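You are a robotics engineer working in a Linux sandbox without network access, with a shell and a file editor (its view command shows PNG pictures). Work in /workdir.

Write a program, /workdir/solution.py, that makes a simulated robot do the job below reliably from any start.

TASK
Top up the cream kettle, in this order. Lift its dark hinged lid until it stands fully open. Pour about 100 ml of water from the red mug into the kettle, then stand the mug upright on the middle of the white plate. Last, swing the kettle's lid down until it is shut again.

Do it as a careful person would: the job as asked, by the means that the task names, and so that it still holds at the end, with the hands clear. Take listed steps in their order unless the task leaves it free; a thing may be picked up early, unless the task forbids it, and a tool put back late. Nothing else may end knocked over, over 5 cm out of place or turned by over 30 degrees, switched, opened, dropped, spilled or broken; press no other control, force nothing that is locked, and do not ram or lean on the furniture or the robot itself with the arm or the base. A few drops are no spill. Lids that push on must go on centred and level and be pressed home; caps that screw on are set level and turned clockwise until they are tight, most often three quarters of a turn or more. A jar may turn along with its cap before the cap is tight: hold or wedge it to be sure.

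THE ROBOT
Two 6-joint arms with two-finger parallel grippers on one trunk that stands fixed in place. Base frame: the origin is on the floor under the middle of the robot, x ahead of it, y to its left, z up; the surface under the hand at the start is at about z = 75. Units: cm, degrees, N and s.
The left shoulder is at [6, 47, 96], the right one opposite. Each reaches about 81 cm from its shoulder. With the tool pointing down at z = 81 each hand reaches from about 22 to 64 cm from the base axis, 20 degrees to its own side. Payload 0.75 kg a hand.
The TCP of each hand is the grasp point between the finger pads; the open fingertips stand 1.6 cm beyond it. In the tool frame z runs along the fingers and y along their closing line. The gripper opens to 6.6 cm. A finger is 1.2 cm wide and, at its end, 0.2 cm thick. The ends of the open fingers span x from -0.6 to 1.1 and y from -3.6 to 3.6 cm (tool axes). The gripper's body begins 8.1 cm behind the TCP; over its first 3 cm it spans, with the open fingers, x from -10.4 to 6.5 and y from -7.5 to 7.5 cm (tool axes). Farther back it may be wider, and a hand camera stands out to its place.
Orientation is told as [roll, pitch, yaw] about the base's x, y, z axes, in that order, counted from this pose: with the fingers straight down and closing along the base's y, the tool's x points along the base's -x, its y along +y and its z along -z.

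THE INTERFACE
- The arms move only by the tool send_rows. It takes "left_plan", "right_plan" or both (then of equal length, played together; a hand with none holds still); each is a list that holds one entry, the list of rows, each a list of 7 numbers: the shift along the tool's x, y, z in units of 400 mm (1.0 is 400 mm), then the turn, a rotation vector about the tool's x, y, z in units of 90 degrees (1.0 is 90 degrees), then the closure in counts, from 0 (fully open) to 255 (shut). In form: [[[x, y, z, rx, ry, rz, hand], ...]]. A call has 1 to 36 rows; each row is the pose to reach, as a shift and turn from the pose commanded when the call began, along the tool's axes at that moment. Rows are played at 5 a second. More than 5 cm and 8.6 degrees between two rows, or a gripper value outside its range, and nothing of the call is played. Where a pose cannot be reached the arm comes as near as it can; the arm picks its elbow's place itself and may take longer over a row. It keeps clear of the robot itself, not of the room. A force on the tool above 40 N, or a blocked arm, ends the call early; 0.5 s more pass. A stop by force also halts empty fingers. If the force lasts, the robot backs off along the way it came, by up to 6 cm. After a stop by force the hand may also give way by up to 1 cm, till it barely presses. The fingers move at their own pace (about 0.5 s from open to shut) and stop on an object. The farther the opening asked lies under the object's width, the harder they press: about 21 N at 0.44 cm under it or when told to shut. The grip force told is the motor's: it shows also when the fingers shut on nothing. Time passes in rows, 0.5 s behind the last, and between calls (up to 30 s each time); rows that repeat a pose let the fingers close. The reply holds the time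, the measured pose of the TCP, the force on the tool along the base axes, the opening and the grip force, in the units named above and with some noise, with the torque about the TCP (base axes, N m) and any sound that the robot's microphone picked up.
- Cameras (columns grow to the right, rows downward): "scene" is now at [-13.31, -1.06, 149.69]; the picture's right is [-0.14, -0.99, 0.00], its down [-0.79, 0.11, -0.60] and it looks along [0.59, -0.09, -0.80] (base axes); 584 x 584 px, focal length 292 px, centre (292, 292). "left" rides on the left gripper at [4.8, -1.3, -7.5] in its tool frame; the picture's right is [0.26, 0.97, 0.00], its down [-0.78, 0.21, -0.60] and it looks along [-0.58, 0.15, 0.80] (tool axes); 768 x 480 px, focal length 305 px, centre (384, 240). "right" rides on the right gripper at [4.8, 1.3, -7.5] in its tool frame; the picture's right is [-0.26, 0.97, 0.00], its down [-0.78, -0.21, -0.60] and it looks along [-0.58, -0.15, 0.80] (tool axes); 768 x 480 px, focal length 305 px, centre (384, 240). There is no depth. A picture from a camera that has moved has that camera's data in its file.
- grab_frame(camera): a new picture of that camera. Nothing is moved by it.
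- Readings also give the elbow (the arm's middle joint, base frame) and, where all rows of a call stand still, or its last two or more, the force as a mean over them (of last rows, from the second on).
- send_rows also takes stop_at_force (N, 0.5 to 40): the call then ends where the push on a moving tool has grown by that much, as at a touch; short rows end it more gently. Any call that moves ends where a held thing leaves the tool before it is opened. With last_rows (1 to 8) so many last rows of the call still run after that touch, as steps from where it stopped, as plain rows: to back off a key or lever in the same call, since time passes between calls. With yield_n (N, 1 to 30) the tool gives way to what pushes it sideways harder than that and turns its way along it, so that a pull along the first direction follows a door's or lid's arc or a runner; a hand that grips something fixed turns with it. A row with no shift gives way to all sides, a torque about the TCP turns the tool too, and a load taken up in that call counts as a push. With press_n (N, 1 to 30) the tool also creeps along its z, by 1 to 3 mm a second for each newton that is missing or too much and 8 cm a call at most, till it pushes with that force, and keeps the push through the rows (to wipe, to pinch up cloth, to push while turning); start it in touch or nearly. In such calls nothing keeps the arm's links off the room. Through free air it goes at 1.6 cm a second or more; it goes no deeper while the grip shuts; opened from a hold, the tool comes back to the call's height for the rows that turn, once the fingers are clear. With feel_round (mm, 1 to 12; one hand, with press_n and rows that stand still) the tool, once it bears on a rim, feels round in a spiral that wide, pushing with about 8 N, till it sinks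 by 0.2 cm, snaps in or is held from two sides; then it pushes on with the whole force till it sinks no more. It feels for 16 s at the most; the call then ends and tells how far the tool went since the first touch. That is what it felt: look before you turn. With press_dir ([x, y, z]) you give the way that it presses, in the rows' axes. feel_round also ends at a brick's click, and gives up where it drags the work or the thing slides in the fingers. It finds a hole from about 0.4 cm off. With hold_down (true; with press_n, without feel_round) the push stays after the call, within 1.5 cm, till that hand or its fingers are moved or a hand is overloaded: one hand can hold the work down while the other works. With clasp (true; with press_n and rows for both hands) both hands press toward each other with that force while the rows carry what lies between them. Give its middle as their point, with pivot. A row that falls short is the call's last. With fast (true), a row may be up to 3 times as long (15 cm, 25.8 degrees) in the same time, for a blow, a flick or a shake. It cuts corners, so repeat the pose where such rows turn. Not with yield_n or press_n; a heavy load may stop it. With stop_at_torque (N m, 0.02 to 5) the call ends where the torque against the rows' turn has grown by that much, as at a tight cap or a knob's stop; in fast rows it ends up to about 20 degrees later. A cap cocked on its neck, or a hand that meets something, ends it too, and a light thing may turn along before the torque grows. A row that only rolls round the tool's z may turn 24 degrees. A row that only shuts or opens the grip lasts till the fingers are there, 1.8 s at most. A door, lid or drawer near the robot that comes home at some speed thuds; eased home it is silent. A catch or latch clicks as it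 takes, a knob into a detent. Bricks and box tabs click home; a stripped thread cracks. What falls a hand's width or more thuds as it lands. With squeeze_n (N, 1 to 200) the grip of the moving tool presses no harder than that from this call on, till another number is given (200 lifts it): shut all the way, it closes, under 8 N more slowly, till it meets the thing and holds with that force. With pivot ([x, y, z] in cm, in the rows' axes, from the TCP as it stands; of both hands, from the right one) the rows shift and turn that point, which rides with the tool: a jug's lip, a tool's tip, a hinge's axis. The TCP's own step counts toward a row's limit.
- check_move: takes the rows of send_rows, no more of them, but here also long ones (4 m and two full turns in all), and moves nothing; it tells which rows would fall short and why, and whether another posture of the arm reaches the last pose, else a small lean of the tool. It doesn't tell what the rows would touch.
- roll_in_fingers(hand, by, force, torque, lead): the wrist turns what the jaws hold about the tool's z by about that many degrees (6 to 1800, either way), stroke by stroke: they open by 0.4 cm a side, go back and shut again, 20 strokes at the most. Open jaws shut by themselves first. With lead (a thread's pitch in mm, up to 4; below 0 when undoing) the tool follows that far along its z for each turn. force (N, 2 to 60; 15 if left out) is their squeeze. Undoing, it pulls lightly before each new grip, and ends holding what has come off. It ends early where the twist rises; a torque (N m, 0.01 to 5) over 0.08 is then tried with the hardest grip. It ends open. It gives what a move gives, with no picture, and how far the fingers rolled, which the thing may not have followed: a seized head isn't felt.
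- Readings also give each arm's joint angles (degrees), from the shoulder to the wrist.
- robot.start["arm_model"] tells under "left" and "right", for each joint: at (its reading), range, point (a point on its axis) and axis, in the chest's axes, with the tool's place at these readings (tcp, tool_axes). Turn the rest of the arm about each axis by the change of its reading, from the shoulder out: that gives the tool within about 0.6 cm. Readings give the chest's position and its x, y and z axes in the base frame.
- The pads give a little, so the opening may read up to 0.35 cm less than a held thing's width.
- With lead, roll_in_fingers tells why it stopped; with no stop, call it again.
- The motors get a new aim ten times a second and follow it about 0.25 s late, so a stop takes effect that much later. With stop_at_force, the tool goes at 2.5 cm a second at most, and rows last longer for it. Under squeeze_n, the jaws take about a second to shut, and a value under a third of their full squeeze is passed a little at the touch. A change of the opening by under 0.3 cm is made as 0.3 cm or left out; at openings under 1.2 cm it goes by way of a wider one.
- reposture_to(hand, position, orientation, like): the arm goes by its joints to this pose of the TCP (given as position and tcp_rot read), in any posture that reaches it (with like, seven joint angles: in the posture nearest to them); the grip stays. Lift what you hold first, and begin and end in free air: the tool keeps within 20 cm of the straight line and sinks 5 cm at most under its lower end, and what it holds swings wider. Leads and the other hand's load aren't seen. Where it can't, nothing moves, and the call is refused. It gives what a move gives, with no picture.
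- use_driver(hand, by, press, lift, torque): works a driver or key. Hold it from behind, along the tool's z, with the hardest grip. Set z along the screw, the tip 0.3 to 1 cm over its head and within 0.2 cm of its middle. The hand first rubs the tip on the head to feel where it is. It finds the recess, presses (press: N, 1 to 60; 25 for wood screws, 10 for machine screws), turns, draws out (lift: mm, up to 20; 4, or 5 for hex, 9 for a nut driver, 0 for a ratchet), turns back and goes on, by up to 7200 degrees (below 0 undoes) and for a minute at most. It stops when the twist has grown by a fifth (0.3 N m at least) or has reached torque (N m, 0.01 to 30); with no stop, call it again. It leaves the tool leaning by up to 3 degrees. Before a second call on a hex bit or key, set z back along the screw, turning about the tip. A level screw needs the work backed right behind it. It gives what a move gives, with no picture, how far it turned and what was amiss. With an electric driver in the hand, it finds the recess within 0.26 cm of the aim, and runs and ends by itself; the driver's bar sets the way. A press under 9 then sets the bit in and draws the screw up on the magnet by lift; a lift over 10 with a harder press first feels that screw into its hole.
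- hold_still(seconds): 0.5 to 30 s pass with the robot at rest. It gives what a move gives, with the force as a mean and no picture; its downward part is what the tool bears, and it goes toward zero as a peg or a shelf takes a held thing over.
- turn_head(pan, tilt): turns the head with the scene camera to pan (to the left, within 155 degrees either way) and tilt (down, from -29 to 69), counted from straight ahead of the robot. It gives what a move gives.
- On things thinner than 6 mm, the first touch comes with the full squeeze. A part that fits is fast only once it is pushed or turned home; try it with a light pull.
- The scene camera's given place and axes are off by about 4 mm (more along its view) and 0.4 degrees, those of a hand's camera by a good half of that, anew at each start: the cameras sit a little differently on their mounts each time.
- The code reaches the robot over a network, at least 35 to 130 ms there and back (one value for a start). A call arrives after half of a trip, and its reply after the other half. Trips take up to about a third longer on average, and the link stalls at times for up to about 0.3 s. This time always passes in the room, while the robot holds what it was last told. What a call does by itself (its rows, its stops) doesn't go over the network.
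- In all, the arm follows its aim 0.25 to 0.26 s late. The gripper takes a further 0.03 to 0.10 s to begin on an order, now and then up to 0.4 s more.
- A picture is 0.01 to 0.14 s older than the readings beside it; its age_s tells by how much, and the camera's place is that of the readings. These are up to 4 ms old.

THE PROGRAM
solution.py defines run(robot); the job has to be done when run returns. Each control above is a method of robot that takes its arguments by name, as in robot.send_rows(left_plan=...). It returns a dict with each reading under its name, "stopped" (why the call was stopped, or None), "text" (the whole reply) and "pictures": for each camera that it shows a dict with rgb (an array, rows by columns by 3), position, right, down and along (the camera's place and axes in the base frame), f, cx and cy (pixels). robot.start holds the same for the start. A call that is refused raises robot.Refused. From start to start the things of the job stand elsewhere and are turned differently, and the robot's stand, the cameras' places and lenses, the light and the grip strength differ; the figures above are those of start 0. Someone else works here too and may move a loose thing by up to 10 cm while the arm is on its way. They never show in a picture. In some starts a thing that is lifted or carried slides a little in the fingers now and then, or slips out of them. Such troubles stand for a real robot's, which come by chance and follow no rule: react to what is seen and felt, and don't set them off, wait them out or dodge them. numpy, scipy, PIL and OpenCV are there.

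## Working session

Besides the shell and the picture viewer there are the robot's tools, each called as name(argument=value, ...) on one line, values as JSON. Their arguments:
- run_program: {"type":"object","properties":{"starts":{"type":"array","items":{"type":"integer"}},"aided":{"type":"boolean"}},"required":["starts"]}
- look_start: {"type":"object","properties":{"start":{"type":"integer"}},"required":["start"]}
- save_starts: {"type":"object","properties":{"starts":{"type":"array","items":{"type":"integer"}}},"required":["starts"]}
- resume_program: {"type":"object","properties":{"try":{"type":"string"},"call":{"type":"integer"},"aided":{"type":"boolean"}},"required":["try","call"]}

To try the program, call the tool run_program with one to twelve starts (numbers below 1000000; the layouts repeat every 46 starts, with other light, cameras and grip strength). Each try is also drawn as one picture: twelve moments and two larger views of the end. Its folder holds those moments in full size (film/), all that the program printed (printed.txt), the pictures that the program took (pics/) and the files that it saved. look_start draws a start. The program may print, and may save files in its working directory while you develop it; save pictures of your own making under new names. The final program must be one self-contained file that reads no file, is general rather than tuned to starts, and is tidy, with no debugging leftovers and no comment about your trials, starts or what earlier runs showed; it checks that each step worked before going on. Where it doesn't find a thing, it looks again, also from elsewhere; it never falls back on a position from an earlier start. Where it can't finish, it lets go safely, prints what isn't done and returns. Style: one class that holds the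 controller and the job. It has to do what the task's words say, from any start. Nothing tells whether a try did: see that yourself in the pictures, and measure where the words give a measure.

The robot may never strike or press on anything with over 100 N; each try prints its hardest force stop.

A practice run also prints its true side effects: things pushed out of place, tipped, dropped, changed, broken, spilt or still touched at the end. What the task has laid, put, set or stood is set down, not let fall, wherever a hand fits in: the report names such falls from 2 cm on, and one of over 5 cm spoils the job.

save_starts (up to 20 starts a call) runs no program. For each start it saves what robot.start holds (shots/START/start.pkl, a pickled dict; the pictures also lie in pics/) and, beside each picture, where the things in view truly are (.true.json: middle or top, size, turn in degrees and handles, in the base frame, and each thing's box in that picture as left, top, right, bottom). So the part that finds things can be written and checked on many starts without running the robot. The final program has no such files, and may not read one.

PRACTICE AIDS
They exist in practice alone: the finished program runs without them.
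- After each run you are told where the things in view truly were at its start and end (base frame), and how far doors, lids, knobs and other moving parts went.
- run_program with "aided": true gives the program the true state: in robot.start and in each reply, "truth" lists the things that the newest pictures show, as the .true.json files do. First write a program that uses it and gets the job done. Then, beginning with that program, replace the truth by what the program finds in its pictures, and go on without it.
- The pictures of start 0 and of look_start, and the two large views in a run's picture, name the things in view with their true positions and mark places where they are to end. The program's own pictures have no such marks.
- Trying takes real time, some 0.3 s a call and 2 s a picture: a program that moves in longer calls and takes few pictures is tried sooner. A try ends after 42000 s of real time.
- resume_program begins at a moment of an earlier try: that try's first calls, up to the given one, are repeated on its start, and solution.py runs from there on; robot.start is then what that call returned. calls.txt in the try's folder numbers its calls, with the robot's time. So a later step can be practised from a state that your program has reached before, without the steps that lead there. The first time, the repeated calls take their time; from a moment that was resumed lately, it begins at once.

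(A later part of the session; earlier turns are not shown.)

```bash
cd /workdir && cat src/c_vision.py src/d_plan.py
```

```text
# ---------------------------------------------------------------- pictures

def project(view, points):
    """Pixel places (column, row) of points; the middle of the first pixel is (0, 0)."""
    ray = np.asarray(points) - view["position"]
    scale = view["f"] / np.maximum(ray @ view["along"], 0.3)
    return np.stack([view["cx"] - 0.5 + ray @ view["right"] * scale, view["cy"] - 0.5 + ray @ view["down"] * scale], -1)


def sample(image, pixels):
    """Values of a one-channel image at pixel places, NaN outside it."""
    return ndimage.map_coordinates(image, [pixels[..., 1], pixels[..., 0]], order=1, cval=np.nan)


def level_grid(centre, half, cell):
    steps = np.arange(-half, half + cell / 2, cell)
    return centre + steps[:, None, None] * X + steps[None, :, None] * Y


def colour_maps(view):
    """How much of each of the five colours every pixel has, with the wooden table as the reference."""
    rgb = view["rgb"].astype(np.float32)
    table = project(view, level_grid(np.array([50, 0, TABLE_Z]), 40, 1.0)).reshape(-1, 2)
    seen = np.column_stack([sample(rgb[..., k], table) for k in range(3)])
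    wood = seen[seen[:, 0] > 1.25 * seen[:, 2] + 8]
    if len(wood) > 50:
        rgb *= np.array([185, 148, 100], np.float32) / np.median(wood, 0)
    r, g, b = rgb.transpose(2, 0, 1)
    grey = 1 - ramp((r - b) / (r + b + 20), 0.1, 0.22)
    red = ramp((r - g) / (r + g + 20), 0.17, 0.33)
    light = ramp(g, 85, 125)
    return np.stack([(1 - light) * np.maximum(grey, 1 - ramp(r, 50, 90)) * (1 - red), light * grey, red, 1 - red,
                     (1 - grey) * (1 - red) * ramp(r, 50, 90)])


def render(view, points):
    """The indices of a cloud's points that are the nearest in their pixels."""
    pixels = np.rint(project(view, points)).astype(int)
    order = np.argsort(points @ view["along"])
    _, first = np.unique(pixels[order, 0] * 100003 + pixels[order, 1], return_index=True)
    return order[first]


def agreement(view, maps, points, colours):
    """The share of the points (last but one axis) that show their colour."""
    pixels = project(view, points)
    total = sum(np.nan_to_num(sample(maps[c], pixels[..., colours == c, :])).sum(-1) for c in np.unique(colours))
    return total / len(colours)


def outline_share(view, points, colours):
    """The share of a painted cloud's outline along which the picture has an edge."""
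    shown = render(view, points)
    pixels = np.rint(project(view, points[shown])).astype(int)
    corner = pixels.min(0) - 6
    mask = np.zeros((pixels.max(0) - corner + 7)[::-1], np.uint8)
    mask[pixels[:, 1] - corner[1], pixels[:, 0] - corner[0]] = 1
    mask = cv2.morphologyEx(mask, cv2.MORPH_CLOSE, np.ones((3, 3), np.uint8))
    rows, columns = np.nonzero(mask > cv2.erode(mask, np.ones((3, 3), np.uint8)))
    down, right = np.gradient(ndimage.gaussian_filter(mask.astype(float), 1.5))
    normals = unit(np.column_stack([right[rows, columns], down[rows, columns]]) + 1e-9)
    probes = np.column_stack([columns, rows]) + corner
    step = [np.nan_to_num(sample(c, probes + 1.5 * normals) - sample(c, probes - 1.5 * normals))
            for c in np.log(view["rgb"].astype(np.float32) + 20).transpose(2, 0, 1)]
    return ramp(np.abs(step).max(0), 0.08, 0.25).mean()


def match_shape(view, maps, shape, position, yaws):
    """Slides and turns an upright shape near a place till it covers most of its colours."""
    points, colours = shape

    def slide(start, yaw, half, cell):
        turned = place(turn(Z, yaw), points)
        shown = render(view, start + turned)
        places = level_grid(start, half, cell).reshape(-1, 3)
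        shares = agreement(view, maps, places[:, None] + turned[shown], colours[shown])
        return {"score": (shares.max() - 0.25) * len(shown), "share": shares.max(), "at": places[shares.argmax()], "yaw": yaw}

    def best_of(start, some_yaws, half, cell):
        return max((slide(start, yaw, half, cell) for yaw in some_yaws), key=lambda found: found["score"])

    best = best_of(slide(position, yaws[0], 3.0, 0.6)["at"], yaws, 1.0, 0.5)
    if len(yaws) > 1:
        best = best_of(best["at"], best["yaw"] + np.arange(-8, 9, 2), 0.6, 0.2)
    best = slide(best["at"], best["yaw"], 0.5, 0.1)
    pose = upright(best["at"], best["yaw"])
    return {"pose": pose, "score": best["score"], "quality": best["share"] * outline_share(view, place(pose, points), colours)}


def likely_places(view, maps, shape, height, ring, count):
    """Places on the table where the picture shows the round part of a shape and little of its colour beside it."""
    points, colours = shape
    places = level_grid(np.array([50, 0, TABLE_Z + height]), 62, 1.0)[25:92]
    middle = places[33, 62]
    shown = render(view, middle + points)
    shown = shown[np.hypot(points[shown, 0], points[shown, 1]) < ring - 1.5]
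    shown = shown[::len(shown) // 150 + 1]
    score = np.min([agreement(view, maps, places[:, :, None] + points[part], colours[part])
                    for part in (shown[colours[shown] == c] for c in np.unique(colours[shown]))], 0)
    around = circle(ring, count=24)
    score -= 0.5 * agreement(view, maps, places[:, :, None] + around, np.full(24, colours[shown].min()))
    peaks = np.argwhere(score == ndimage.maximum_filter(score, 9))
    return [places[i, j] for i, j in sorted(peaks, key=lambda ij: -score[ij[0], ij[1]])[:count]]


def find_shape(view, maps, shape, height, ring, yaws):
    """The best match for an upright shape anywhere on the table."""
    matches = [match_shape(view, maps, shape, position, yaws) for position in likely_places(view, maps, shape, height, ring, 4)]
    return max(matches, key=lambda match: match["quality"])


def find_things(view):
    """The matches for those of the kettle, the mug and the plate that a picture of the head camera shows."""
    maps, all_round = colour_maps(view), range(0, 360, 10)
    kettle = find_shape(view, maps, kettle_shape(0.22, 0.0), KETTLE_HEIGHT, 9.5, all_round)
    mug = find_shape(view, maps, mug_shape(0.18), MUG_HEIGHT, 6.5, all_round)
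    maps[PALE, silhouette(view, place(mug["pose"], mug_shape(1.0)[0]), 1)] = 0.8
    plate = find_shape(view, maps, plate_shape(0.22), PLATE_HEIGHT, 11.6, [0])
    if length((spot(mug["pose"]) - spot(plate["pose"]))[:2]) < PLATE_R:
        ray = view["position"] - spot(mug["pose"])
        mug["pose"] = shift(ray, PLATE_WELL / ray[2]) @ mug["pose"]
    return {name: match for name, match, least in (("kettle", kettle, 0.45), ("mug", mug, 0.4), ("plate", plate, 0.5))
            if match["quality"] > least}


def silhouette(view, points, margin):
    """The pixels that a convex cloud covers."""
    mask = np.zeros(view["rgb"].shape[:2], np.uint8)
    cv2.fillConvexPoly(mask, cv2.convexHull(project(view, points).astype(np.int32)), 1)
    return cv2.dilate(mask, np.ones((2 * margin + 1,) * 2, np.uint8)) > 0


def finger_mask(view, tool, opening):
    """Where a hand camera sees its own fingers."""
    fingers = [finger_shape(side, opening, 0.6) for side in (-1, 1)]
    return np.any([silhouette(view, place(tool, finger[(finger[:, 2] > back) & (finger[:, 2] < front)]), 10)
                   for finger in fingers for back, front in ((-4.3, 2), (-7, -4.1))], 0)


def brightness(view):
    """A picture in which the lid is dark against the kettle and the table."""
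    image = np.log(view["rgb"].astype(np.float32) + 15) @ np.float32([1.3, 0, -0.75])
    return np.where(view["hidden"], np.nan, cv2.GaussianBlur(image, (0, 0), 0.8))


def warmth(view):
    """A picture in which white glaze is dark against the mug's red and the table."""
    image = np.log(view["rgb"].astype(np.float32) + 15) @ np.float32([1.2, -0.6, -0.6])
    return np.where(view["hidden"], np.nan, cv2.GaussianBlur(image, (0, 0), 0.8))


def edge(points, sign=1.0):
    """An edge along points that run anticlockwise from above; sign 1: the feature grows outward, 0: either way."""
    return np.column_stack([points, unit(np.gradient(points, axis=0)), np.full(len(points), sign)])


def search_edges(view, feature, edges, pose, reach, scales):
    """Moves a level outline over the picture, by scales nearer and farther too; gives the poses that meet most edges."""
    cell, half, span = 0.15, 80, int(reach / 0.15)
    plan = sample(feature, project(view, level_grid(spot(pose), (span + half) * cell, cell)))
    slopes = [np.nan_to_num(s) for s in np.gradient(cv2.GaussianBlur(plan, (0, 0), 1.2))]
    slopes = [s - cv2.GaussianBlur(s, (0, 0), 3.0) for s in slopes]
    slopes = [np.float32(s / (np.hypot(*slopes) + 0.025)) for s in slopes]
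    points = place(attitude(pose), edges[:, :3])
    outward = np.cross(place(attitude(pose), edges[:, 3:6]), Z) * edges[:, 6:]
    scores = np.zeros((len(scales), 2 * span + 1, 2 * span + 1))
    for score, scale in zip(scores, scales):
        for slope, part in zip(slopes, outward.T):
            kernel = np.zeros((2 * half + 1,) * 2, np.float32)
            np.add.at(kernel, tuple((np.rint(points[:, :2] * scale / cell).astype(int) + half).T), part)
            score += cv2.filter2D(slope, -1, kernel)[half:-half, half:-half]
    peaks = np.argwhere(scores == ndimage.maximum_filter(scores, (5, 7, 7)))
    poses = []
    for layer, *cells in peaks[np.argsort(-scores[tuple(peaks.T)])[:5]]:
        seen = spot(pose) + np.r_[(np.array(cells) - span) * cell, 0]
        poses.append(shift(view["position"] + (seen - view["position"]) / scales[layer]) @ attitude(pose))
    return poses


def fit_edges(view, feature, edges, pose, leeway, widths=(0.6, 0.35, 0.2, 0.12)):
    """Draws a pose onto the picture's edges, searching ever narrower bands.

    leeway tells how freely it may shift and turn. Returns the pose and the share of the edges in view that were met.
    """
    def posed(change):
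        return pose @ shift(change[:3]) @ twist(change[3:])

    def misses(change):
        return ((project(view, place(posed(change), edges[:, :3])) - found) * normals).sum(1)

    def residuals(change):
        miss = misses(change) / (band / 5)
        return np.r_[weight * np.sign(miss) * band / 5 * np.sqrt(np.log1p(miss ** 2)), 3 * change / leeway]

    change = np.zeros(6)
    for width in widths:
        now = posed(change)
        pixels = project(view, place(now, edges[:, :3]))
        along = unit(project(view, place(now, edges[:, :3] + 0.01 * edges[:, 3:6])) - pixels)
        normals = np.column_stack([-along[:, 1], along[:, 0]])
        band = max(3.0, width * view["f"] / length(spot(now) - view["position"]))
        steps = np.arange(-band, band + 0.01, 0.25)
        probes = pixels[:, None] + steps[:, None] * normals[:, None]
        rise = np.nan_to_num(sample(feature, probes + normals[:, None]) - sample(feature, probes - normals[:, None]))
        rise = ndimage.gaussian_filter(rise, (0.6, 1.5))
        rise = np.where(edges[:, 6:] == 0, np.abs(rise), rise * edges[:, 6:])
        found = pixels + steps[rise.argmax(1), None] * normals
        weight = ramp(rise.max(1), 0.025, 0.08)
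        change = optimize.least_squares(residuals, change, max_nfev=25).x
    in_view = max(np.isfinite(sample(feature, pixels)).sum(), 0.3 * len(edges))
    return posed(change), np.sum(weight * (np.abs(misses(change)) < max(1.5, band / 3))) / in_view


def handle_turn(view, mug):
    """How far the mug's handle is turned from where its pose has it."""
    points = mug_shape(0.5)[0]
    body = silhouette(view, place(mug, points[points[:, 0] <= MUG_R]), 4)
    red, green = view["rgb"].astype(np.float32).transpose(2, 0, 1)[:2]
    evidence = np.where(body | view["hidden"], 0, ramp((red - green) / (red + green + 20), 0.13, 0.26) - 0.4)
    turns = np.arange(-180, 180, 3.0)
    scores = np.nan_to_num(sample(evidence, project(view, place(mug @ turn(Z, turns), points[points[:, 0] > 5])))).mean(1)
    return turns[np.argmax(ndimage.gaussian_filter1d(scores, 1, mode="wrap") - np.abs(turns) / 2000)]


def water_depth(view, mug):
    """How far under the rim the far inner wall of a standing mug turns from warm white to the water's blue."""
    depths = np.arange(1.0, MUG_DEPTH + 0.6, 0.02)
    far_side = bearing(-spot(invert(mug) @ view["pose"]))
    wall = MUG_INNER_R * heading(far_side + np.arange(-45, 45)) - depths[:, None, None] * Z
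    tint = sample(np.log(view["rgb"] + 8.0) @ [1, -0.5, -0.5], project(view, place(mug, wall)))
    change = ndimage.gaussian_filter1d(np.nan_to_num(tint), 5, 0, order=1, mode="nearest")
    change -= ndimage.gaussian_filter1d(change, 20, 0, mode="nearest")
    return depths[np.median(ndimage.uniform_filter1d(change, 10, 1), 1).argmin()]


def bare_share(view, maps, points):
    """The share of the points (last but one axis) at which a picture shows the bare table."""
    return agreement(view, maps, points, np.full(points.shape[-2], WOOD))


MUG_RIM = edge(circle(MUG_GLAZE_R))
MOUTH_RIM = edge(with_spout(circle(MOUTH_R, 0, 20, 340)))
LID_EDGES = np.vstack([edge(circle(LID_R, 0.3, -132, 132)), edge(with_spout(circle(MOUTH_R, 0, 148, 214, 36))),
                       edge(polyline([(LID_CUT_X, 3.6, 0.4), (LID_CUT_X, -3.6, 0.4)], 0.2), 0)])
OUTLINES = {"kettle": [LID_EDGES, MOUTH_RIM], "mug": [MUG_RIM], "plate": [edge(circle(PLATE_R))]}
LOOSE, STANDING, IN_HAND = np.array([[9, 9, 9, 6, 6, 10], [9, 9, 0.3, 0.7, 0.7, 10], [1, 0.15, 1, 8, 30, 10]])


# ---------------------------------------------------------------- grips and paths

PAD = np.array([0.2, 0, 0.7])
RIM_DEPTH = 1.7
TOO_COSTLY = 25.0
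BACK = shift(Z, -4.5)
PRY_OPENING, KNOB_OPENING, FORK_OPENING, RIM_OPENING = 2.0, 4.6, 5.6, 3.2


def path_strain(hand, paths):
    """The worst strain along each path; a path on which a joint would have to go the other way round is ruled out."""
    jumps = np.abs(np.diff(joints_of(hand, paths), axis=-2)).max((-1, -2))
    return np.where(jumps < 100, strain(hand, paths).max(-1), np.inf)


def cheapest(costs, further_cost):
    """The index and total of the cheapest choice; further costs are worked out only while they can matter."""
    best = 0, np.inf
    for index in np.argsort(costs):
        if costs[index] >= min(best[1], TOO_COSTLY):
            break
        best = min(best, (index, costs[index] + further_cost(index)), key=lambda choice: choice[1])
    return best


def knob_grip(lid_angle, swivel, lean_shut, lean_open):
    """The tool on the lid's knob, in the kettle's frame; the knob may pivot between the pads as the lid rises."""
    lean = lean_shut + (lean_open - lean_shut) * ramp(lid_angle, 0, LID_OPEN)
    return lid_pose(lid_angle) @ shift(KNOB) @ turn(Z, swivel) @ DOWN @ turn(Y, lean) @ shift(-PAD)


def plan_knob(hand, kettle):
    """The cost of swinging the lid by its knob, and the best (swivel, lean_shut, lean_open) for it."""
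    leans = range(-50, 51, 10)
    grips = combinations(range(0, 360, 10), leans, leans)
    paths = kettle @ knob_grip(np.linspace(0, LID_OPEN + 6, 8), *grips[..., None])
    paths = np.concatenate([paths[:, :1] @ BACK, paths, paths[:, -1:] @ BACK], 1)
    pivoting = np.abs(grips[2] - grips[1])
    costs = path_strain(hand, paths) + (pivoting / 60) ** 2 + ((grips[1] - 10) / 45) ** 2 + (grips[2] / 55) ** 4
    room, body = cKDTree(place(kettle, kettle_shape(0.7)[0])), hand_shape(2.0)
    index, cost = cheapest(costs, lambda i: crowding(hand, paths[i], room, body, 4.0).max())
    return cost, grips[:, index]


def pry_grip(swivel, side, lean):
    """The fingertips between the kettle's rim and the lid's knob, in the kettle's frame, set to spread the two apart."""
    return (shift(KNOB) @ turn(Z, swivel) @ shift(np.array([-2.6, 0, -1.6])) @ turn(Y, 142) @ turn(Z, 90 * side)
            @ turn(Y, lean) @ shift(np.array([-PAD[0], 0, -0.85])))


def plan_pry(hand, kettle):
    """The cost of prying the lid off its catch, and the best grip for it."""
    swivel, side, lean = combinations(range(-25, 26, 5), (-1, 1), range(-55, 56, 5))
    grips = pry_grip(swivel, side, lean)
    costs = path_strain(hand, kettle @ np.stack([grips @ BACK, grips], 1)) + (swivel / 20) ** 2 + (lean / 35) ** 2
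    return costs.min(), grips[costs.argmin()]


def plan_press(hand, kettle):
    """The cost of setting the shut fingertips on the lid beside its knob, and the best pose for it."""
    beside, swivel, lean = combinations((-2.4, 2.4), range(0, 360, 15), range(-40, 41, 10))
    touches = (shift(np.array([-3.0, 0, 1.0])) @ shift(Y, beside) @ turn(Z, swivel) @ DOWN @ turn(Y, lean)
               @ shift(np.array([-PAD[0], 0, -1.6])))
    paths = kettle @ np.stack([touches @ BACK, touches], 1)
    costs = (path_strain(hand, paths) + (lean / 30) ** 2 + ramp(joints_of(hand, paths[:, 1])[:, 2], 90, 50)
             + crowding(hand, paths[:, 1], cKDTree(place(kettle, KNOB[None])), hand_shape(1.0, 0), 2.0))
    return costs.min(), touches[costs.argmin()]


def fork_path(side, shutting):
    """The open fingers astride the lid's front edge, in the kettle's frame: the lower one goes in at the spout.

    Each stage gives the lid's angle, the lower fingertip's x and z in the lid's frame, and the fingers' slope. To
    shut the lid the fork sits deeper, so that the upper finger draws it over.
    """
    gap = [(LID_AJAR, -8.5, 4.3, 55), (LID_AJAR, -5.4, 0.4, 55), (LID_AJAR, -3.7, -1.2, 55), (14, -2.2, -1.5, 50)]
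    if shutting:
        stages = (gap + [(45, -1.6, -0.5, 50), (LID_OPEN, 1.0, -0.9, 55), (LID_OPEN, -6.5, -2.2, 55)])[::-1]
    else:
        stages = gap + [(45, -1.6, 0, 42), (LID_OPEN + 2, -2.0, 0, 35), (LID_OPEN, -5.0, -3.5, 35)]
    angle, x, z, slope = ndimage.zoom(np.array(stages, float), ((6 * len(stages) - 5) / len(stages), 1), order=1).T
    tips = spot(lid_pose(angle) @ shift(X, x) @ shift(Z, z))
    return (shift(tips) @ turn(Y, 90 + slope) @ shift(np.array([-FORK_OPENING / 2, 0, -1.6])) @ turn(Z, 90 * side)
            @ shift(X, -PAD[0]))


def plan_fork(hand, kettle, shutting):
    """The cost of swinging the lid with the open fingers, and the best path for it."""
    paths = np.array([fork_path(side, shutting) for side in (-1, 1)])
    costs = path_strain(hand, kettle @ paths) + 2.5
    return costs.min(), paths[costs.argmin()]


def rim_grip(azimuth, side, lean):
    """The tool pinching the mug's wall, in the mug's frame; a positive lean brings the camera over the mug."""
    return (turn(Z, azimuth) @ shift(np.array([(MUG_R + MUG_INNER_R) / 2, 0, -RIM_DEPTH])) @ turn(Z, 90 * side)
            @ DOWN @ turn(Y, lean) @ shift(X, -PAD[0]))


def rim_grips(hand, mug, room):
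    """Grips all round a standing mug, and what each costs."""
    azimuth, side, lean = combinations(range(60, 301, 30), (-1, 1), (-28, -14, 0, 12))
    grips = rim_grip(azimuth, side, lean)
    paths = mug @ np.stack([shift(Z, 6) @ grips, grips], 1)
    return grips, path_strain(hand, paths) + crowding(hand, paths, room, hand_shape(2.0), 4.5).max(1) + (lean / 30) ** 2


def kept_at(tilt):
    """How much water stays in the mug at a tilt."""
    across = (np.arange(200) - 99.5) / 100 * MUG_INNER_R
    slope = np.radians(tilt)[..., None]
    depths = np.maximum(MUG_DEPTH + BRIM / np.cos(slope) - (MUG_INNER_R + across) * np.tan(slope), 0)
    return ML_PER_CM * np.average(depths, -1, np.sqrt(MUG_INNER_R ** 2 - across ** 2))


def pouring_tilts(volume, keep):
    """Five tilts: one that is safe for carrying, then from just short of the first water on till keep is left."""
    tilts = np.arange(89.0, -1, -1)
    brimming, last = np.interp([volume, keep], kept_at(tilts), tilts)
    ready = min(brimming - 9, 55)
    return np.r_[ready - 18, np.linspace(ready, last, 4)]


def pouring(hand, kettle, tilts, aim, lip, least_height, drawn_back):
    """The mug tipping toward a heading over the point of its rim at the azimuth lip, which stays over the kettle.

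    At the first tilts, before water comes, it may be drawn back toward the shoulder.
    """
    slope = np.radians(np.maximum(tilts, 30))
    height = np.maximum(4.0 / np.tan(slope) + 2.4 / np.sin(slope), least_height)
    return (shift(unit(SHOULDERS[hand] - spot(kettle)), drawn_back * ramp(tilts, tilts[0] + 17, tilts[0]))
            @ kettle @ shift(X, -2.0 + 1.5 * ramp(least_height, 7.5, 11.5)) @ turn(Z, aim) @ shift(X, -1.5)
            @ shift(Z, height) @ turn(Y, tilts) @ shift(X, -MUG_R) @ turn(Z, -lip))


def plan_pour(hand, kettle, mug, grip, tilts, room):
    """The cost of pouring from a mug with a grip, and the best (aim, lip, least_height, drawn_back) for it."""
    ways = combinations(range(0, 360, 10), range(75, 286, 15), (3.5, 6.5, 9.5, 12.5, 15.5), (0, 6))
    askew = np.abs(wrap(ways[1] - bearing(-spot(grip))))
    ways, askew = ways[:, askew < 95], askew[askew < 95]
    paths = pouring(hand, kettle, tilts, *ways[..., None]) @ grip
    costs = (path_strain(hand, paths) + (askew / 90) ** 2 + (ways[2] - 3.5) / 4 + ways[3] / 20
             + np.abs(joints_of(hand, paths[:, 0]) - joints_of(hand, mug @ grip)).max(1) / 300)
    body = np.vstack([hand_shape(2.5, 0.5), place(invert(grip), mug_shape(1.6)[0])])
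    index, cost = cheapest(costs, lambda i: crowding(hand, paths[i], room, body, 3.0).max())
    return cost, ways[:, index]


def plan_take(hand, kettle, mug, tilts, room):
    """The cost of taking a standing mug and pouring from it, and the best grip for both."""
    grips, costs = rim_grips(hand, mug, room)
    index, cost = cheapest(costs, lambda i: plan_pour(hand, kettle, mug, grips[i], tilts, room)[0])
    return cost, grips[index]


def plan_carry(hand, mug, goal, room):
    """The cost of carrying a standing mug to a goal, and the best grip for it."""
    grips, costs = rim_grips(hand, mug, room)
    costs += rim_grips(hand, goal, room)[1] + np.abs(joints_of(hand, goal @ grips) - joints_of(hand, mug @ grips)).max(1) / 200
    return costs.min(), grips[costs.argmin()]


def best_plan(plans, purpose):
    """The cheapest of some (cost, ...) plans, without its cost."""
    cost, *plan = min(plans, key=lambda plan: plan[0])
    if cost >= TOO_COSTLY:
        raise RuntimeError(f"no arm reaches well enough to {purpose}")
    return plan


def viewpoints(hand, thing, camera_in_tool, room, slants, count):
    """Tool poses from which the hand camera sees a thing well, with the wrist in postures as unlike as can be."""
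    around, slant, distance, roll, higher, aside = combinations(range(0, 360, 20), slants, (16, 19, 24), range(0, 360, 30),
                                                                (0, 10, 20), (-22, 0, 22))
    cameras = (thing @ turn(Z, around) @ turn(Y, slant) @ shift(Z, distance) @ DOWN @ turn(Z, roll)
               @ turn(Y, aside) @ turn(X, -higher))
    tools = cameras @ invert(camera_in_tool)
    sight_lines = np.linspace(spot(cameras), spot(thing), 14)[:-3]
    costs = (strain(hand, tools) + np.abs(distance - 19) / 7 + np.abs(higher - 10) / 16 + np.abs(aside) / 35
             + ramp(slant, 40, 70) + unease(ramp(room.query(sight_lines, distance_upper_bound=3)[0].min(0), 0.8, 2)))
    for limit in (0.4, 1, 1.6, 2.5, 5):
        good = costs < limit
        good[good] = costs[good] + crowding(hand, tools[good], room, hand_shape(2.5, FULL_OPENING), 6.0) < limit
        if good.sum() > 3 * (count - 1):
            break
    tools = tools[good]
    if len(tools) < count:
        raise RuntimeError(f"the {hand} hand can't get a look")
    postures = joints_of(hand, tools) * [0, 0, 0, 1, 1.5, 0.4]
    chosen = [length(postures - postures.mean(0)).argmin()]
    while len(chosen) < count:
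        chosen.append(length(postures[:, None] - postures[chosen]).min(1).argmax())
    return tools[sorted(chosen, key=lambda index: postures[index, 5])]


def fit_offsets(hand, joints, seen_from_tool, guess):
    """The joints' zero errors and the camera's shift that make sightings of a standing thing agree, and the misses."""
    def sightings(x):
        return tool_of(hand, joints + x[:6]) @ shift(x[6:]) @ seen_from_tool

    def residuals(x):
        poses = sightings(x)
        middle, yaws = spot(poses).mean(0), wrap(yaw_of(poses) - yaw_of(guess))
        return np.r_[(spot(poses) - middle).ravel() / 0.15, (middle - spot(guess)) / [1.0, 1.0, 0.1],
                     np.degrees(poses[:, :2, 2]).ravel() / 3, yaws / 8, x / [2.5, 0.7, 0.7, 4, 2, 2.5, 0.25, 0.25, 0.3]]

    x = optimize.least_squares(residuals, np.zeros(9), loss="soft_l1").x
    return x[:6], x[6:], length(spot(sightings(x)) - np.median(spot(sightings(x)), 0))
```

```bash
cd /workdir && cat src/e_ctrl.py src/f_lid.py
```

```text
# ---------------------------------------------------------------- the controller and the job

class KettleJob:
    def __init__(self, robot):
        self.robot = robot
        self.readings = robot.start
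        self.offsets = {hand: np.zeros(6) for hand in SHOULDERS}
        self.camera_shift = {hand: np.zeros(3) for hand in SHOULDERS}
        self.calibrated = set()
        self.commanded = {hand: self.joints(hand) for hand in SHOULDERS}
        self.aimed = {hand: self.tool(hand) for hand in SHOULDERS}
        self.opening = {hand: FULL_OPENING for hand in SHOULDERS}
        self.worker = None  # the hand that is out over the table
        self.way_out = None  # while its fingers are at a thing: the opening and the pose that free them
        self.mug_in_tool = None  # while it holds the mug
        self.tipping = None  # while it tips the mug: the mug's path
        self.things, self.overview = {}, None
        self.lid_angle, self.clicked = 0.0, False
        self.first_volume = None

    # ------------------------------------------------------------ moving

    def joints(self, hand):
        """The joint angles that go with the tool's pose as the motors read it."""
        roll, pitch, yaw = self.readings[hand + "_tcp_rot"]
        return joints_of(hand, upright(self.readings[hand + "_position"], yaw) @ turn(Y, pitch) @ turn(X, roll) @ DOWN)

    def tool(self, hand):
        return tool_of(hand, self.joints(hand) + self.offsets[hand])

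    def width(self, hand):
        return self.readings[hand + "_gripper_width"]

    def send(self, hand, commands, openings=None):
        steps = invert(tool_of(hand, self.commanded[hand])) @ tool_of(hand, np.array(commands))
        closure = 255 * ramp(np.full(len(steps), self.opening[hand]) if openings is None else openings, FULL_OPENING, 0)
        rows = np.column_stack([spot(steps) / 40, twist_of(steps) / 90, closure])
        self.readings = self.robot.send_rows(**{hand + "_plan": [rows.tolist()]})
        self.commanded[hand] = commands[-1]
        self.clicked |= "click" in str(self.readings.get("heard"))
        if self.readings["stopped"] or "out of reach" in self.readings["text"]:
            self.commanded[hand], self.aimed[hand] = self.joints(hand), self.tool(hand)
            raise RuntimeError(f"the {hand} arm was stopped: {self.readings['stopped'] or 'out of reach'}")

    def grip(self, hand, opening):
        openings = np.r_[np.linspace(min(self.width(hand), FULL_OPENING), opening, 6)[1:], opening, opening]
        self.opening[hand] = opening
        self.send(hand, [self.commanded[hand]] * len(openings), openings)

    def pinch(self, hand, least, most):
        self.grip(hand, 0)
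        if not least < self.width(hand) < most:
            raise RuntimeError(f"the {hand} fingers didn't get a good hold")

    def move(self, hand, poses, pace=1.0, touching=False):
        """Eases the tool along a path, making up for the joints' zero errors, sag and friction.

        In free air the path starts where the tool is. In touch with something it starts where the tool was last
        aimed, so that the push doesn't build up from move to move.
        """
        poses = np.array([self.aimed[hand] if touching else self.tool(hand), *poses])
        before = joints_of(hand, poses[0]) - self.offsets[hand]
        lag = np.clip(self.commanded[hand] - before, -JOINT_PLAY - 1.2, JOINT_PLAY + 1.2)
        play = np.clip(lag - JOINT_SAG, -JOINT_PLAY, JOINT_PLAY)
        sag = lag - play
        self.aimed[hand] = poses[-1]
        marks = paces(poses, 1.9 * pace, 4.0 * pace)
        calls = int(np.ceil(marks[-1] / 34))
        ease = (1 - np.cos(np.linspace(0, np.pi, int(marks[-1] / calls) + 3)[1:])) / 2
        for call in range(calls):
            commands = []
            for joints in joints_of(hand, resample(poses, marks, (call + ease) / calls * marks[-1])) - self.offsets[hand]:
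                play = np.clip(play + np.clip(6 * (joints - before), -1.2, 1.2), -JOINT_PLAY, JOINT_PLAY)
                commands.append(joints + sag + play)
                before = joints
            self.send(hand, commands)

    def settle(self, hand, pose, tolerance=0.2, pace=0.4):
        for _ in range(3):
            self.move(hand, [pose], pace)
            if length(spot(self.tool(hand)) - spot(pose)) < tolerance:
                return

    def shape(self, name, gap):
        return kettle_shape(gap, self.lid_angle) if name == "kettle" else mug_shape(gap) if name == "mug" else plate_shape(gap)

    def room(self, *names):
        return cKDTree(np.vstack([place(self.things[name], self.shape(name, 0.8)[0]) for name in names or self.things]))

    def travel(self, hand, goal):
        """Takes a hand to a pose by a clear way, after parking the other one."""
        if self.worker != hand:
            self.park()
        self.worker = hand
        body, room, pace = hand_shape(2.0, max(self.opening[hand], self.width(hand))), self.room(), 1.0
        if self.mug_in_tool is not None:
            body, room, pace = np.vstack([body, place(self.mug_in_tool, mug_shape(1.2)[0])]), self.room("kettle", "plate"), 0.55
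        for leg in route(hand, self.tool(hand), goal, room, body, self.mug_in_tool):
            self.move(hand, leg[1:], pace)

    def stand_aside(self, hand):
        """Draws a raised arm in and swings it about its shoulder, out of the head camera's view of the table."""
        parked = joints_of(hand, parking(hand))
        for moving in ([0, 1, 1, 1, 1, 0], [1, 0, 0, 0, 0, 1]):
            for _ in range(8):
                joints = joints_of(hand, self.tool(hand))
                try:
                    self.move(hand, tool_of(hand, np.linspace(joints, np.where(moving, parked, joints), 20)[1:]))
                    break
                except RuntimeError:  # the friction of an outstretched arm can read as a push
                    continue

    def park(self):
        if self.worker:
            self.travel(self.worker, parking(self.worker))
            self.worker = None

    def reach(self, hand, name, above, grip, opening):
        """Brings the fingers to a grip on a thing by way of a pose above it, with a last look from there."""
        self.opening[hand] = opening
        self.travel(hand, self.things[name] @ above)
        if (name == "kettle" and self.lid_angle == LID_OPEN) or not self.locate(hand, name):
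            self.confirm(name)
        self.way_out = opening, invert(grip) @ above
        self.settle(hand, self.things[name] @ shift(spot(above) - spot(grip), 0.6) @ grip)
        self.settle(hand, self.things[name] @ grip, 0.15)

    def let_go(self):
        (opening, step), hand = self.way_out, self.worker
        self.grip(hand, opening)
        self.move(hand, [self.tool(hand) @ step], 0.5)
        self.way_out = None

    # ------------------------------------------------------------ looking

    def picture(self, camera):
        """A new picture; a hand camera's place is corrected by its arm's calibration."""
        view = dict(self.robot.grab_frame(camera=camera)["pictures"][camera])
        keys = "right", "down", "along", "position"
        view["pose"] = np.vstack([np.column_stack([view[key] for key in keys]), [0, 0, 0, 1]])
        if camera in SHOULDERS:
            in_tool = shift(self.camera_shift[camera]) @ invert(tool_of(camera, self.joints(camera))) @ view["pose"]
            view["pose"] = self.tool(camera) @ in_tool
        view.update(zip(keys, view["pose"][:3].T))
        if camera in SHOULDERS:
            view["hidden"] = finger_mask(view, self.tool(camera), self.width(camera))
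        return view

    def survey(self):
        """Finds the things with the head camera, turning the head to look again for any that it misses."""
        self.park()
        found = {}
        pan, tilt = self.robot.start["head pan, tilt"]
        for aside, lower in ((0, 0), (20, -5), (-20, -5), (0, -10)):
            if aside or lower:
                self.readings = self.robot.turn_head(pan=pan + aside, tilt=tilt + lower)
            self.overview = self.picture("scene")
            found = {**find_things(self.overview), **found}
            if len(found) == 3:
                self.things = {name: match["pose"] for name, match in found.items()}
                return
        raise RuntimeError("can't see the " + " or the ".join(sorted({"kettle", "mug", "plate"} - set(found))))

    def confirm(self, name):
        """Makes sure with the head camera that no table has come to light where a thing was."""
        points, colours = self.shape(name, 0.3)
        points = place(self.things[name], points[colours != DARK])
        points = points[render(self.overview, points)]
        then, now = (bare_share(view, colour_maps(view), points) for view in (self.overview, self.picture("scene")))
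        if now > then + 0.08:
            raise RuntimeError(f"the {name} isn't where it was")

    def sighting(self, hand, name, view):
        """A standing thing's pose in a hand camera's picture, or None if it isn't near where it was.

        The kettle shows either its lid or its open mouth, which tells how the lid stands.
        """
        image = brightness(view) if name == "kettle" else warmth(view)
        outlines, scales, leeway = OUTLINES[name], [1.0], STANDING
        if hand not in self.calibrated:
            outlines, scales, leeway = outlines[:1], np.arange(0.86, 1.17, 0.025), LOOSE
        pose, share, outline = max(((*fit_edges(view, image, edges, rough, leeway), edges) for edges in outlines
                                    for rough in search_edges(view, image, edges, self.things[name], 5.0, scales)),
                                   key=lambda fit: fit[1])
        if share < 0.55:
            return None
        if name == "kettle":
            self.lid_angle = LID_OPEN if outline is MOUTH_RIM else min(self.lid_angle, LID_AJAR)
        return pose

    def locate(self, hand, name):
        """Takes a thing's place from a new picture of a hand camera; returns the picture if it shows the thing."""
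        view = self.picture(hand)
        pose = self.sighting(hand, name, view)
        if pose is None:
            return None
        self.things[name] = upright(spot(pose), yaw_of(pose) + (handle_turn(view, pose) if name == "mug" else 0))
        return view

    def visit(self, hand, name, count):
        """Takes a hand's camera to one viewpoint of a thing after another."""
        camera = invert(self.tool(hand)) @ self.picture(hand)["pose"]
        slants = (22, 30, 38) if name == "mug" else (10, 25, 40, 55)
        self.opening[hand] = FULL_OPENING
        for pose in viewpoints(hand, self.things[name], camera, self.room(), slants, count):
            self.travel(hand, pose)
            yield

    def calibrate(self, hand):
        """Looks at a thing in easy reach in several postures to learn the zero errors of an arm's joints."""
        if hand in self.calibrated:
            return
        name = "kettle" if hand == "left" else "mug"
        joints, seen = [], []
        for _ in self.visit(hand, name, 6):
            sighting = self.sighting(hand, name, self.picture(hand))
            if sighting is not None:
                joints.append(self.joints(hand))
                seen.append(invert(self.tool(hand)) @ sighting)
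        if len(seen) < 5:
            raise RuntimeError(f"the {name} isn't where it was")
        offsets, camera_shift, misses = fit_offsets(hand, np.array(joints), np.array(seen), self.things[name])
        if np.sum(misses < 0.35) < 4:
            raise RuntimeError(f"the looks at the {name} don't agree")
        self.offsets[hand], self.camera_shift[hand] = offsets, camera_shift
        self.calibrated.add(hand)

    def inspect(self, hand, name, count=1):
        """Looks at a thing closely; gives the pictures that show it, each with its pose."""
        self.calibrate(hand)
        looks = [(self.locate(hand, name), self.things[name]) for _ in self.visit(hand, name, count)]
        if not looks[-1][0]:
            raise RuntimeError(f"the {name} isn't as it should be")
        return [look for look in looks if look[0]]

    def gauge(self, hand):
        """How much water the standing mug holds."""
        depth = np.median([water_depth(view, mug) for view, mug in self.inspect(hand, "mug", 4)])
        return ML_PER_CM * (MUG_DEPTH - depth)

    # ------------------------------------------------------------ the lid

    def unlatch(self):
        """Spreads the lid off its catch, which may hold more than the kettle weighs."""
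        grip, hand = best_plan([(*plan_pry(hand, self.things["kettle"]), hand) for hand in SHOULDERS], "free the lid")
        self.inspect(hand, "kettle")
        self.reach(hand, "kettle", grip @ BACK, grip, PRY_OPENING)
        self.grip(hand, 4.8)
        rim = -MOUTH_R * X
        for angle in range(5, 26, 5):
            if self.width(hand) < 4.2:
                self.move(hand, [self.things["kettle"] @ shift(rim) @ turn(Y, -angle) @ shift(-rim) @ grip], 0.4, touching=True)
        if self.width(hand) < 4.2:
            raise RuntimeError("the lid's catch didn't give")
        self.lid_angle = LID_AJAR
        self.let_go()

    def swing_by_knob(self, hand, grip, angle):
        hold = knob_grip(self.lid_angle, *grip)
        self.reach(hand, "kettle", hold @ BACK, hold, KNOB_OPENING)
        self.pinch(hand, 1.5, 2.9)
        arc = np.linspace(self.lid_angle, angle + 5 * np.sign(angle - self.lid_angle), 20)
        self.move(hand, self.things["kettle"] @ knob_grip(arc[1:], *grip), 0.5, touching=True)
        self.let_go()

    def swing_by_fork(self, hand, path, _):
        self.reach(hand, "kettle", path[0], path[6], FORK_OPENING)
        self.way_out = FORK_OPENING, BACK
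        for stage in path[7:].reshape(-1, 6, 4, 4):
            self.move(hand, self.things["kettle"] @ stage, 0.35, touching=True)
        self.way_out = None

    def swing_lid(self, angle):
        kettle, plans = self.things["kettle"], []
        for hand in SHOULDERS:
            plans += [(*plan_knob(hand, kettle), hand, self.swing_by_knob),
                      (*plan_fork(hand, kettle, angle < self.lid_angle), hand, self.swing_by_fork)]
        way, hand, swing = best_plan(plans, "swing the lid")
        self.inspect(hand, "kettle")
        if self.lid_angle == angle:
            return
        try:
            swing(hand, way, angle)
        finally:
            self.lid_angle = LID_OPEN  # keep clear of it till it has been seen
        self.inspect(hand, "kettle")
        if self.lid_angle != angle:
            raise RuntimeError("the lid didn't follow the hand")

    def open_lid(self):
        if self.lid_angle != LID_OPEN:
            self.unlatch()
        self.swing_lid(LID_OPEN)
        self.clicked = False

    def shut_lid(self):
        if self.lid_angle == LID_OPEN:
            self.swing_lid(LID_AJAR)
        touch, hand = best_plan([(*plan_press(hand, self.things["kettle"]), hand) for hand in SHOULDERS], "press the lid home")
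        self.inspect(hand, "kettle")
        self.reach(hand, "kettle", shift(Z, 5) @ touch, shift(Z, 1) @ touch, 0)
        for depth in (1, 2, 3, 4):
            self.move(hand, [shift(Z, -depth) @ self.things["kettle"] @ touch], 0.3, touching=True)
            if self.clicked:
                break
        self.move(hand, [shift(Z, 1) @ self.things["kettle"] @ touch], 0.4, touching=True)
        self.let_go()
        if not self.clicked:
            raise RuntimeError("the lid didn't click home")
        self.park()
```

```bash
cd /workdir && cat src/g_job.py; cat dev/harness.py dev/full.py dev/mk.sh dev/sm.sh dev/lg.sh
```

```text
    # ------------------------------------------------------------ the mug

    def held_mug(self):
        return self.tool(self.worker) @ self.mug_in_tool

    def see_hold(self):
        """Takes from a picture how the mug sits in the fingers now; tells whether that could be seen."""
        view, tool = self.picture(self.worker), self.tool(self.worker)
        rim = edge(place(self.mug_in_tool, MUG_RIM[:, :3]))
        moved, share = max((fit_edges(view, warmth(view), rim, tool, IN_HAND, (1.2, 0.7, 0.35, 0.18, 0.1)[first:])
                            for first in (2, 0)), key=lambda fit: fit[1])
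        if share > 0.5:
            self.mug_in_tool = invert(tool) @ moved @ self.mug_in_tool
        return share > 0.5

    def check_hold(self):
        """Makes sure that the mug is held; tells whether it sits as it did."""
        before = self.mug_in_tool
        if self.width(self.worker) < 0.15 or not self.see_hold():
            raise RuntimeError("the mug doesn't sit well in the fingers")
        return paces(np.array([before, self.mug_in_tool]), 0.7, 6)[-1] < 1

    def pick_up(self, hand, grip):
        self.reach(hand, "mug", shift(Z, 6.5) @ grip, grip, RIM_OPENING)
        self.pinch(hand, 0.15, 1.6)
        self.mug_in_tool = invert(self.tool(hand)) @ self.things["mug"]
        self.move(hand, [shift(Z, 2.5) @ self.tool(hand)], 0.25)
        self.check_hold()

    def bring_over(self, goal):
        self.travel(self.worker, shift(Z, 4) @ goal @ invert(self.mug_in_tool))

    def set_down(self, goal):
        grip = invert(self.mug_in_tool)
        self.settle(self.worker, shift(Z, 1.2) @ goal @ grip, 0.25, 0.3)
        self.move(self.worker, [shift(Z, -0.6) @ goal @ grip], 0.15)
        self.things["mug"], self.mug_in_tool = goal, None
        self.way_out = RIM_OPENING, invert(grip) @ shift(Z, 6.5) @ grip
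        self.let_go()

    def carry(self, goals):
        """The right hand takes the mug to the easiest of some poses."""
        self.inspect("right", "mug")
        room = self.room("kettle", "plate")
        grip, goal = best_plan([(*plan_carry("right", self.things["mug"], goal, room), goal) for goal in goals], "carry the mug")
        self.pick_up("right", grip)
        self.bring_over(goal)
        self.check_hold()
        self.confirm("plate")
        self.set_down(goal)

    def shared_spot(self):
        """A bare place for the mug, as near to both shoulders as there is room."""
        view, maps = self.overview, colour_maps(self.overview)
        maps[WOOD, silhouette(view, place(self.things["mug"], mug_shape(1.0)[0]), 5)] = 1
        places = level_grid(np.array([41, 0, TABLE_Z]), 14, 1.0).reshape(-1, 3)
        costs = (np.max([length(places - shoulder) for shoulder in SHOULDERS.values()], 0)
                 - 100 * bare_share(view, maps, places[:, None] + lathe([(0, 0), (7.5, 0)], 1.0))
                 - 3 * np.minimum(self.room("kettle", "plate").query(places + 6 * Z)[0], 13))
        return places[costs.argmin()] + MUG_HEIGHT * Z

    def choose_pourer(self, tilts):
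        """The hand that pours best; where that helps much, the mug is first set down within easy reach of both."""
        kettle, room, spare = self.things["kettle"], self.room("kettle", "plate"), self.shared_spot()
        stands = [self.things["mug"]] + [upright(spare, yaw) for yaw in (0, 120, 240)]
        options = list(itertools.product(range(len(stands)), SHOULDERS))
        index, cost = cheapest([2.0 * (stand > 0) for stand, _ in options],
                               lambda i: plan_take(options[i][1], kettle, stands[options[i][0]], tilts, room)[0])
        stand, hand = best_plan([(cost, *options[index])], "pour")
        if stand:
            self.carry([stands[stand]])
        return hand

    def tip(self, hand, tilts):
        """Brings the held mug over the kettle and tips it slowly through a range of tilts."""
        kettle, room = self.things["kettle"], self.room("kettle", "plate")
        for _ in range(3):
            way, = best_plan([plan_pour(hand, kettle, self.held_mug(), invert(self.mug_in_tool), tilts, room)], "pour")
            mugs = pouring(hand, kettle, np.interp(np.arange(33) / 8, range(5), tilts), *way)
            self.travel(hand, mugs[0] @ invert(self.mug_in_tool))
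            if self.check_hold():
                break
        self.confirm("kettle")
        self.tipping = mugs
        for stage, pace in ((mugs[:9], 0.2), (mugs[9:], 0.16)):
            self.move(hand, stage @ invert(self.mug_in_tool), pace)
            self.check_hold()
            self.move(hand, stage[-1:] @ invert(self.mug_in_tool), 0.1)
        self.readings = self.robot.hold_still(seconds=3)

    def put_back(self):
        """Rights the held mug over the kettle and stands it where it was taken."""
        if self.tipping is not None:
            passed = np.searchsorted(tilt_of(self.tipping), tilt_of(self.held_mug()) - 1)
            self.move(self.worker, self.tipping[:max(passed, 1)][::-1] @ invert(self.mug_in_tool), 0.35)
            self.tipping = None
        self.bring_over(self.things["mug"])
        self.see_hold()
        self.set_down(self.things["mug"])

    def pour(self):
        """Pours by tilt, and tells from the water's level before and after how much has gone."""
        if self.lid_angle != LID_OPEN:
            self.open_lid()
        hand = self.choose_pourer(pouring_tilts(1.5 * POUR_ML, POUR_ML / 2))
        self.inspect(hand, "kettle")
        if self.lid_angle != LID_OPEN:
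            raise RuntimeError("the lid has fallen shut")
        volume, overdo = self.gauge(hand), 0.0
        self.first_volume = self.first_volume or volume
        keep = max(self.first_volume - POUR_ML, 0)
        for _ in range(3):
            if volume < keep + 10:
                break
            tilts = pouring_tilts(volume, keep - overdo)
            grip, = best_plan([plan_take(hand, self.things["kettle"], self.things["mug"], tilts, self.room("kettle", "plate"))], "pour")
            self.pick_up(hand, grip)
            self.tip(hand, tilts)
            self.put_back()
            volume = self.gauge(hand)
            overdo += min(volume - keep, 20) * 0.7
        print(f"poured about {self.first_volume - volume:.0f} ml")
        if volume > keep + 15:
            raise RuntimeError("too little water has come out")

    def stand_mug_on_plate(self):
        for _ in range(3):
            self.inspect("right", "plate")
            middle = spot(self.things["plate"]) * [1, 1, 0] + (TABLE_Z + PLATE_WELL + MUG_HEIGHT) * Z
            self.carry(upright(np.tile(middle, (6, 1)), yaw_of(self.things["mug"]) + np.arange(0, 360, 60)))
            self.survey()
            if length((spot(self.things["mug"]) - spot(self.things["plate"]))[:2]) < 1.5:
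                return
        raise RuntimeError("the mug is off the plate's middle")

    # ------------------------------------------------------------ the job

    def come_clear(self):
        """Stands a held mug back where it was, frees the fingers and parks the hand."""
        if self.mug_in_tool is not None and self.width(self.worker) > 0.15:
            self.put_back()
        self.mug_in_tool = self.tipping = None
        if self.way_out:
            self.let_go()
        self.park()

    def attempt(self, step):
        """Tries a step a few times, with clear hands and a fresh look at the table after each trouble."""
        for again in range(6):
            try:
                if again:
                    self.come_clear()
                    self.survey()
                step()
                return True
            except (RuntimeError, self.robot.Refused) as trouble:
                print("trouble:", trouble)
        return False

    def run(self):
        steps = {"find the things": self.survey, "open the lid": self.open_lid, "pour the water": self.pour,
                 "stand the mug on the plate": self.stand_mug_on_plate, "shut the lid": self.shut_lid}
        for hand in SHOULDERS:
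            self.stand_aside(hand)
        for done, step in enumerate(steps.values()):
            if not self.attempt(step):
                self.attempt(self.come_clear)
                print("not done:", ", ".join(list(steps)[done:]))
                return
        print("done")


def run(robot):
    KettleJob(robot).run()


import pickle, sys, time, traceback
np.set_printoptions(precision=2, suppress=True, linewidth=220)
class Tap:
    """Wraps the robot: logs every call with the truth."""
    def __init__(s, robot):
        s.r = robot; s.start = robot.start; s.Refused = robot.Refused; s.log = []; s.T = {}; s.f = open('dev.txt', 'w'); s.n = 0; s.np = 0; s.job = None
        s.take(robot.start, 'start')
    def take(s, rep, tag):
        for t in rep.get('truth') or []:
            if t['name'] == 'mug' and abs(t['size'][1] - 7.8) > .05: continue
            s.T[t['name']] = t
        rep = dict(rep)
        if s.job is not None:
            j = s.job; rep['job'] = dict(things={k: v.copy() for k, v in j.things.items()}, mug_in_tool=j.mug_in_tool, holder=j.holder, lid_angle=j.lid_angle, offsets=dict(j.offsets), camera_shift=dict(j.camera_shift), calibrated=set(j.calibrated), commanded=dict(j.commanded), aimed=dict(j.aimed))
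        s.log.append((tag, rep))
    def say(s, *a): print(*a, file=s.f)
    def truth(s):
        T = s.T
        if not all(k in T for k in ('kettle lid', 'kettle', 'mug')): return ''
        return f"| lid {T['kettle lid']['now']} K {T['kettle']['centre']} {T['kettle']['yaw']} {T['kettle']['tilt']} M {T['mug']['centre']} {T['mug']['yaw']} {T['mug']['tilt']}".replace(', ', ',')
    def __getattr__(s, name):
        def call(**kw):
            st = [f.name for f in traceback.extract_stack()[:-1]]
            st = [n for n in st[st.index('dev_run') + 1:] if n not in ('send', '<genexpr>', '<lambda>', 'picture', 'run', 'attempt')]
            tag = '>'.join(st[-3:])
            rep = getattr(s.r, name)(**kw); s.n += 1; s.take(rep, tag); s.log[-1][1]['args'] = kw
            if name == 'grab_frame':
                s.say(s.n, tag, 'PIC', s.np, kw['camera']); s.np += 1
            else:
                s.np += len(rep.get('pictures') or {})
                h = 'right' if 'right_plan' in kw else 'left' if 'left_plan' in kw else (s.job and s.job.holder) or 'left'
                ex = {k: v for k, v in rep.items() if not k.startswith(('left', 'right', 'chest', 'head')) and k not in ('text', 'truth', 'pictures', 'time_s', 'stops so far') and v is not None}
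                err = np.array(rep[h + '_position']) - spot(s.job.aimed[h])
                s.say(s.n, tag, h[0], 't', rep['time_s'], np.round(rep[h + '_position'], 1), 'e', np.round(err, 1), 'F', np.round(rep[h + '_force']).astype(int), 'w', rep[h + '_gripper_width'], s.truth(), ex or '')
            return rep
        return call
    def true(s, name):
        T = s.T
        if name == 'mug': return upright(np.r_[(T['mug']['centre'] - 1.9 * heading(T['mug']['yaw']))[:2], T['mug']['centre'][2] + 4.75], T['mug']['yaw'])
        if name == 'kettle': return upright(np.r_[(T['kettle']['centre'] - 2.8 * heading(T['kettle']['yaw']))[:2], 94.6], T['kettle']['yaw'])
        return shift(np.r_[T['side plate']['centre'][:2], 77.2])
def dev_run(robot, make, body):
    tap = Tap(robot); TAP[:] = [tap]; t0 = time.process_time()
    try:
        job = make(tap); tap.job = job; body(job, tap)
    except Exception:
        tap.say(traceback.format_exc()); print(traceback.format_exc()[-200:])
    finally:
        tap.say('cpu', time.process_time() - t0); tap.f.close(); pickle.dump(tap.log, open('log.pkl', 'wb'))
def fmt(p): return f'{spot(p)} {twist_of(p)}'

class Dev(KettleJob):
    holder = property(lambda s: s.worker if s.mug_in_tool is not None else None)
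    def sighting(s, hand, name, view):
        LAST.clear(); p = super().sighting(hand, name, view); t = s.robot
        t.say('     sight', name, None if p is None else (f'{spot(p) - spot(t.true(name))} {twist_of(p @ invert(t.true(name))).round(1)}' if t.T else spot(p)), 'share %.2f' % max(LAST)); return p
    def calibrate(s, hand):
        if hand in s.calibrated: return
        super().calibrate(hand); s.robot.say('== CAL', hand, s.offsets[hand], s.camera_shift[hand])
    def see_hold(s):
        LAST.clear()
        try: v = super().see_hold()
        finally:
            t = s.robot; m = s.held_mug()
            t.say('== hold', spot(invert(s.mug_in_tool))[2].round(1), np.degrees(np.arcsin(s.mug_in_tool[:2, 2])).round(1), 'w', s.width(s.worker), 'tilt %.1f' % tilt_of(m), 'sh %.2f' % max(LAST),
              *((t.T['mug']['tilt'], 'err', (place(m, np.array([[1.9, 0, -4.75]]))[0] - t.T['mug']['centre']).round(1)) if t.T else ()))
        return v
    def gauge(s, hand):
        DEP.clear(); v = super().gauge(hand); s.robot.say('== gauge %.0f' % v, np.array(DEP)); return v
    def survey(s):
        super().survey(); s.robot.say('== survey lid', s.lid_angle, *[f'{k} {spot(v).round(1)} {yaw_of(v):.0f} q{FOUND[k]["quality"]:.2f}' for k, v in s.things.items() if k in FOUND])
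    def confirm(s, name):
        BARE.clear()
        try: super().confirm(name)
        finally: s.robot.say('== confirm', name, np.array(BARE))
LAST, DEP, BARE, FOUND, TAP = [], [], [], {}, []
def _spy(name, note):
    f = globals()[name]
    def g(*a, **k):
        r = f(*a, **k); note(r, *a); return r
    globals()[name] = g
_spy('fit_edges', lambda r, *a: LAST.append(r[1])); _spy('water_depth', lambda r, *a: DEP.append(r)); _spy('bare_share', lambda r, *a: BARE.append(r)); _spy('find_things', lambda r, *a: FOUND.update(r))
_spy('best_plan', lambda r, plans, why: TAP[0].say('== plan', why, '%.1f' % min(p[0] for p in plans), *[getattr(x, '__name__', x) for x in r if np.ndim(x) < 2]))
_print = print
def print(*a, **k):
    if not k: TAP[0].say('== PRINT', *a)
    _print(*a, **k)
def run(robot): dev_run(robot, Dev, lambda j, tap: j.run())
#!/bin/bash
# mk.sh experiment.py -> solution.py
cd /workdir; cat src/[a-g]_*.py dev/harness.py dev/$1 > solution.py; python3 -c "import ast;ast.parse(open('/workdir/solution.py').read())"
#!/bin/bash
# sm.sh RUNPREFIX [regex]: summary lines
cd /workdir/runs; for r in $1*; do echo "## $r"; grep -E "^==|Error" $r/dev.txt | grep -E "${2:-.}" | sed -E 's/^== //; s/ +/ /g; s/\[ /[/g; s/\. / /g' | cut -c1-170; done
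#!/bin/bash
# lg.sh RUN FROM_REGEX [K|M] : compact log
f=/workdir/runs/$1/dev.txt
if [ "$3" = M ]; then c='s/\| lid.*M \[/M [/'; else c='s/ M \[[^]]*\] [-0-9.]+ [0-9]+//'; fi
sed -n "/$2/,\$p" $f | grep -v PIC | sed -E "$c; s/ t [0-9.]+ \[[^]]*\] e \[[^]]*\]//; s/body>//; s/>move//; s/ +/ /g; s/\[ /[/g" | cut -c1-200
```

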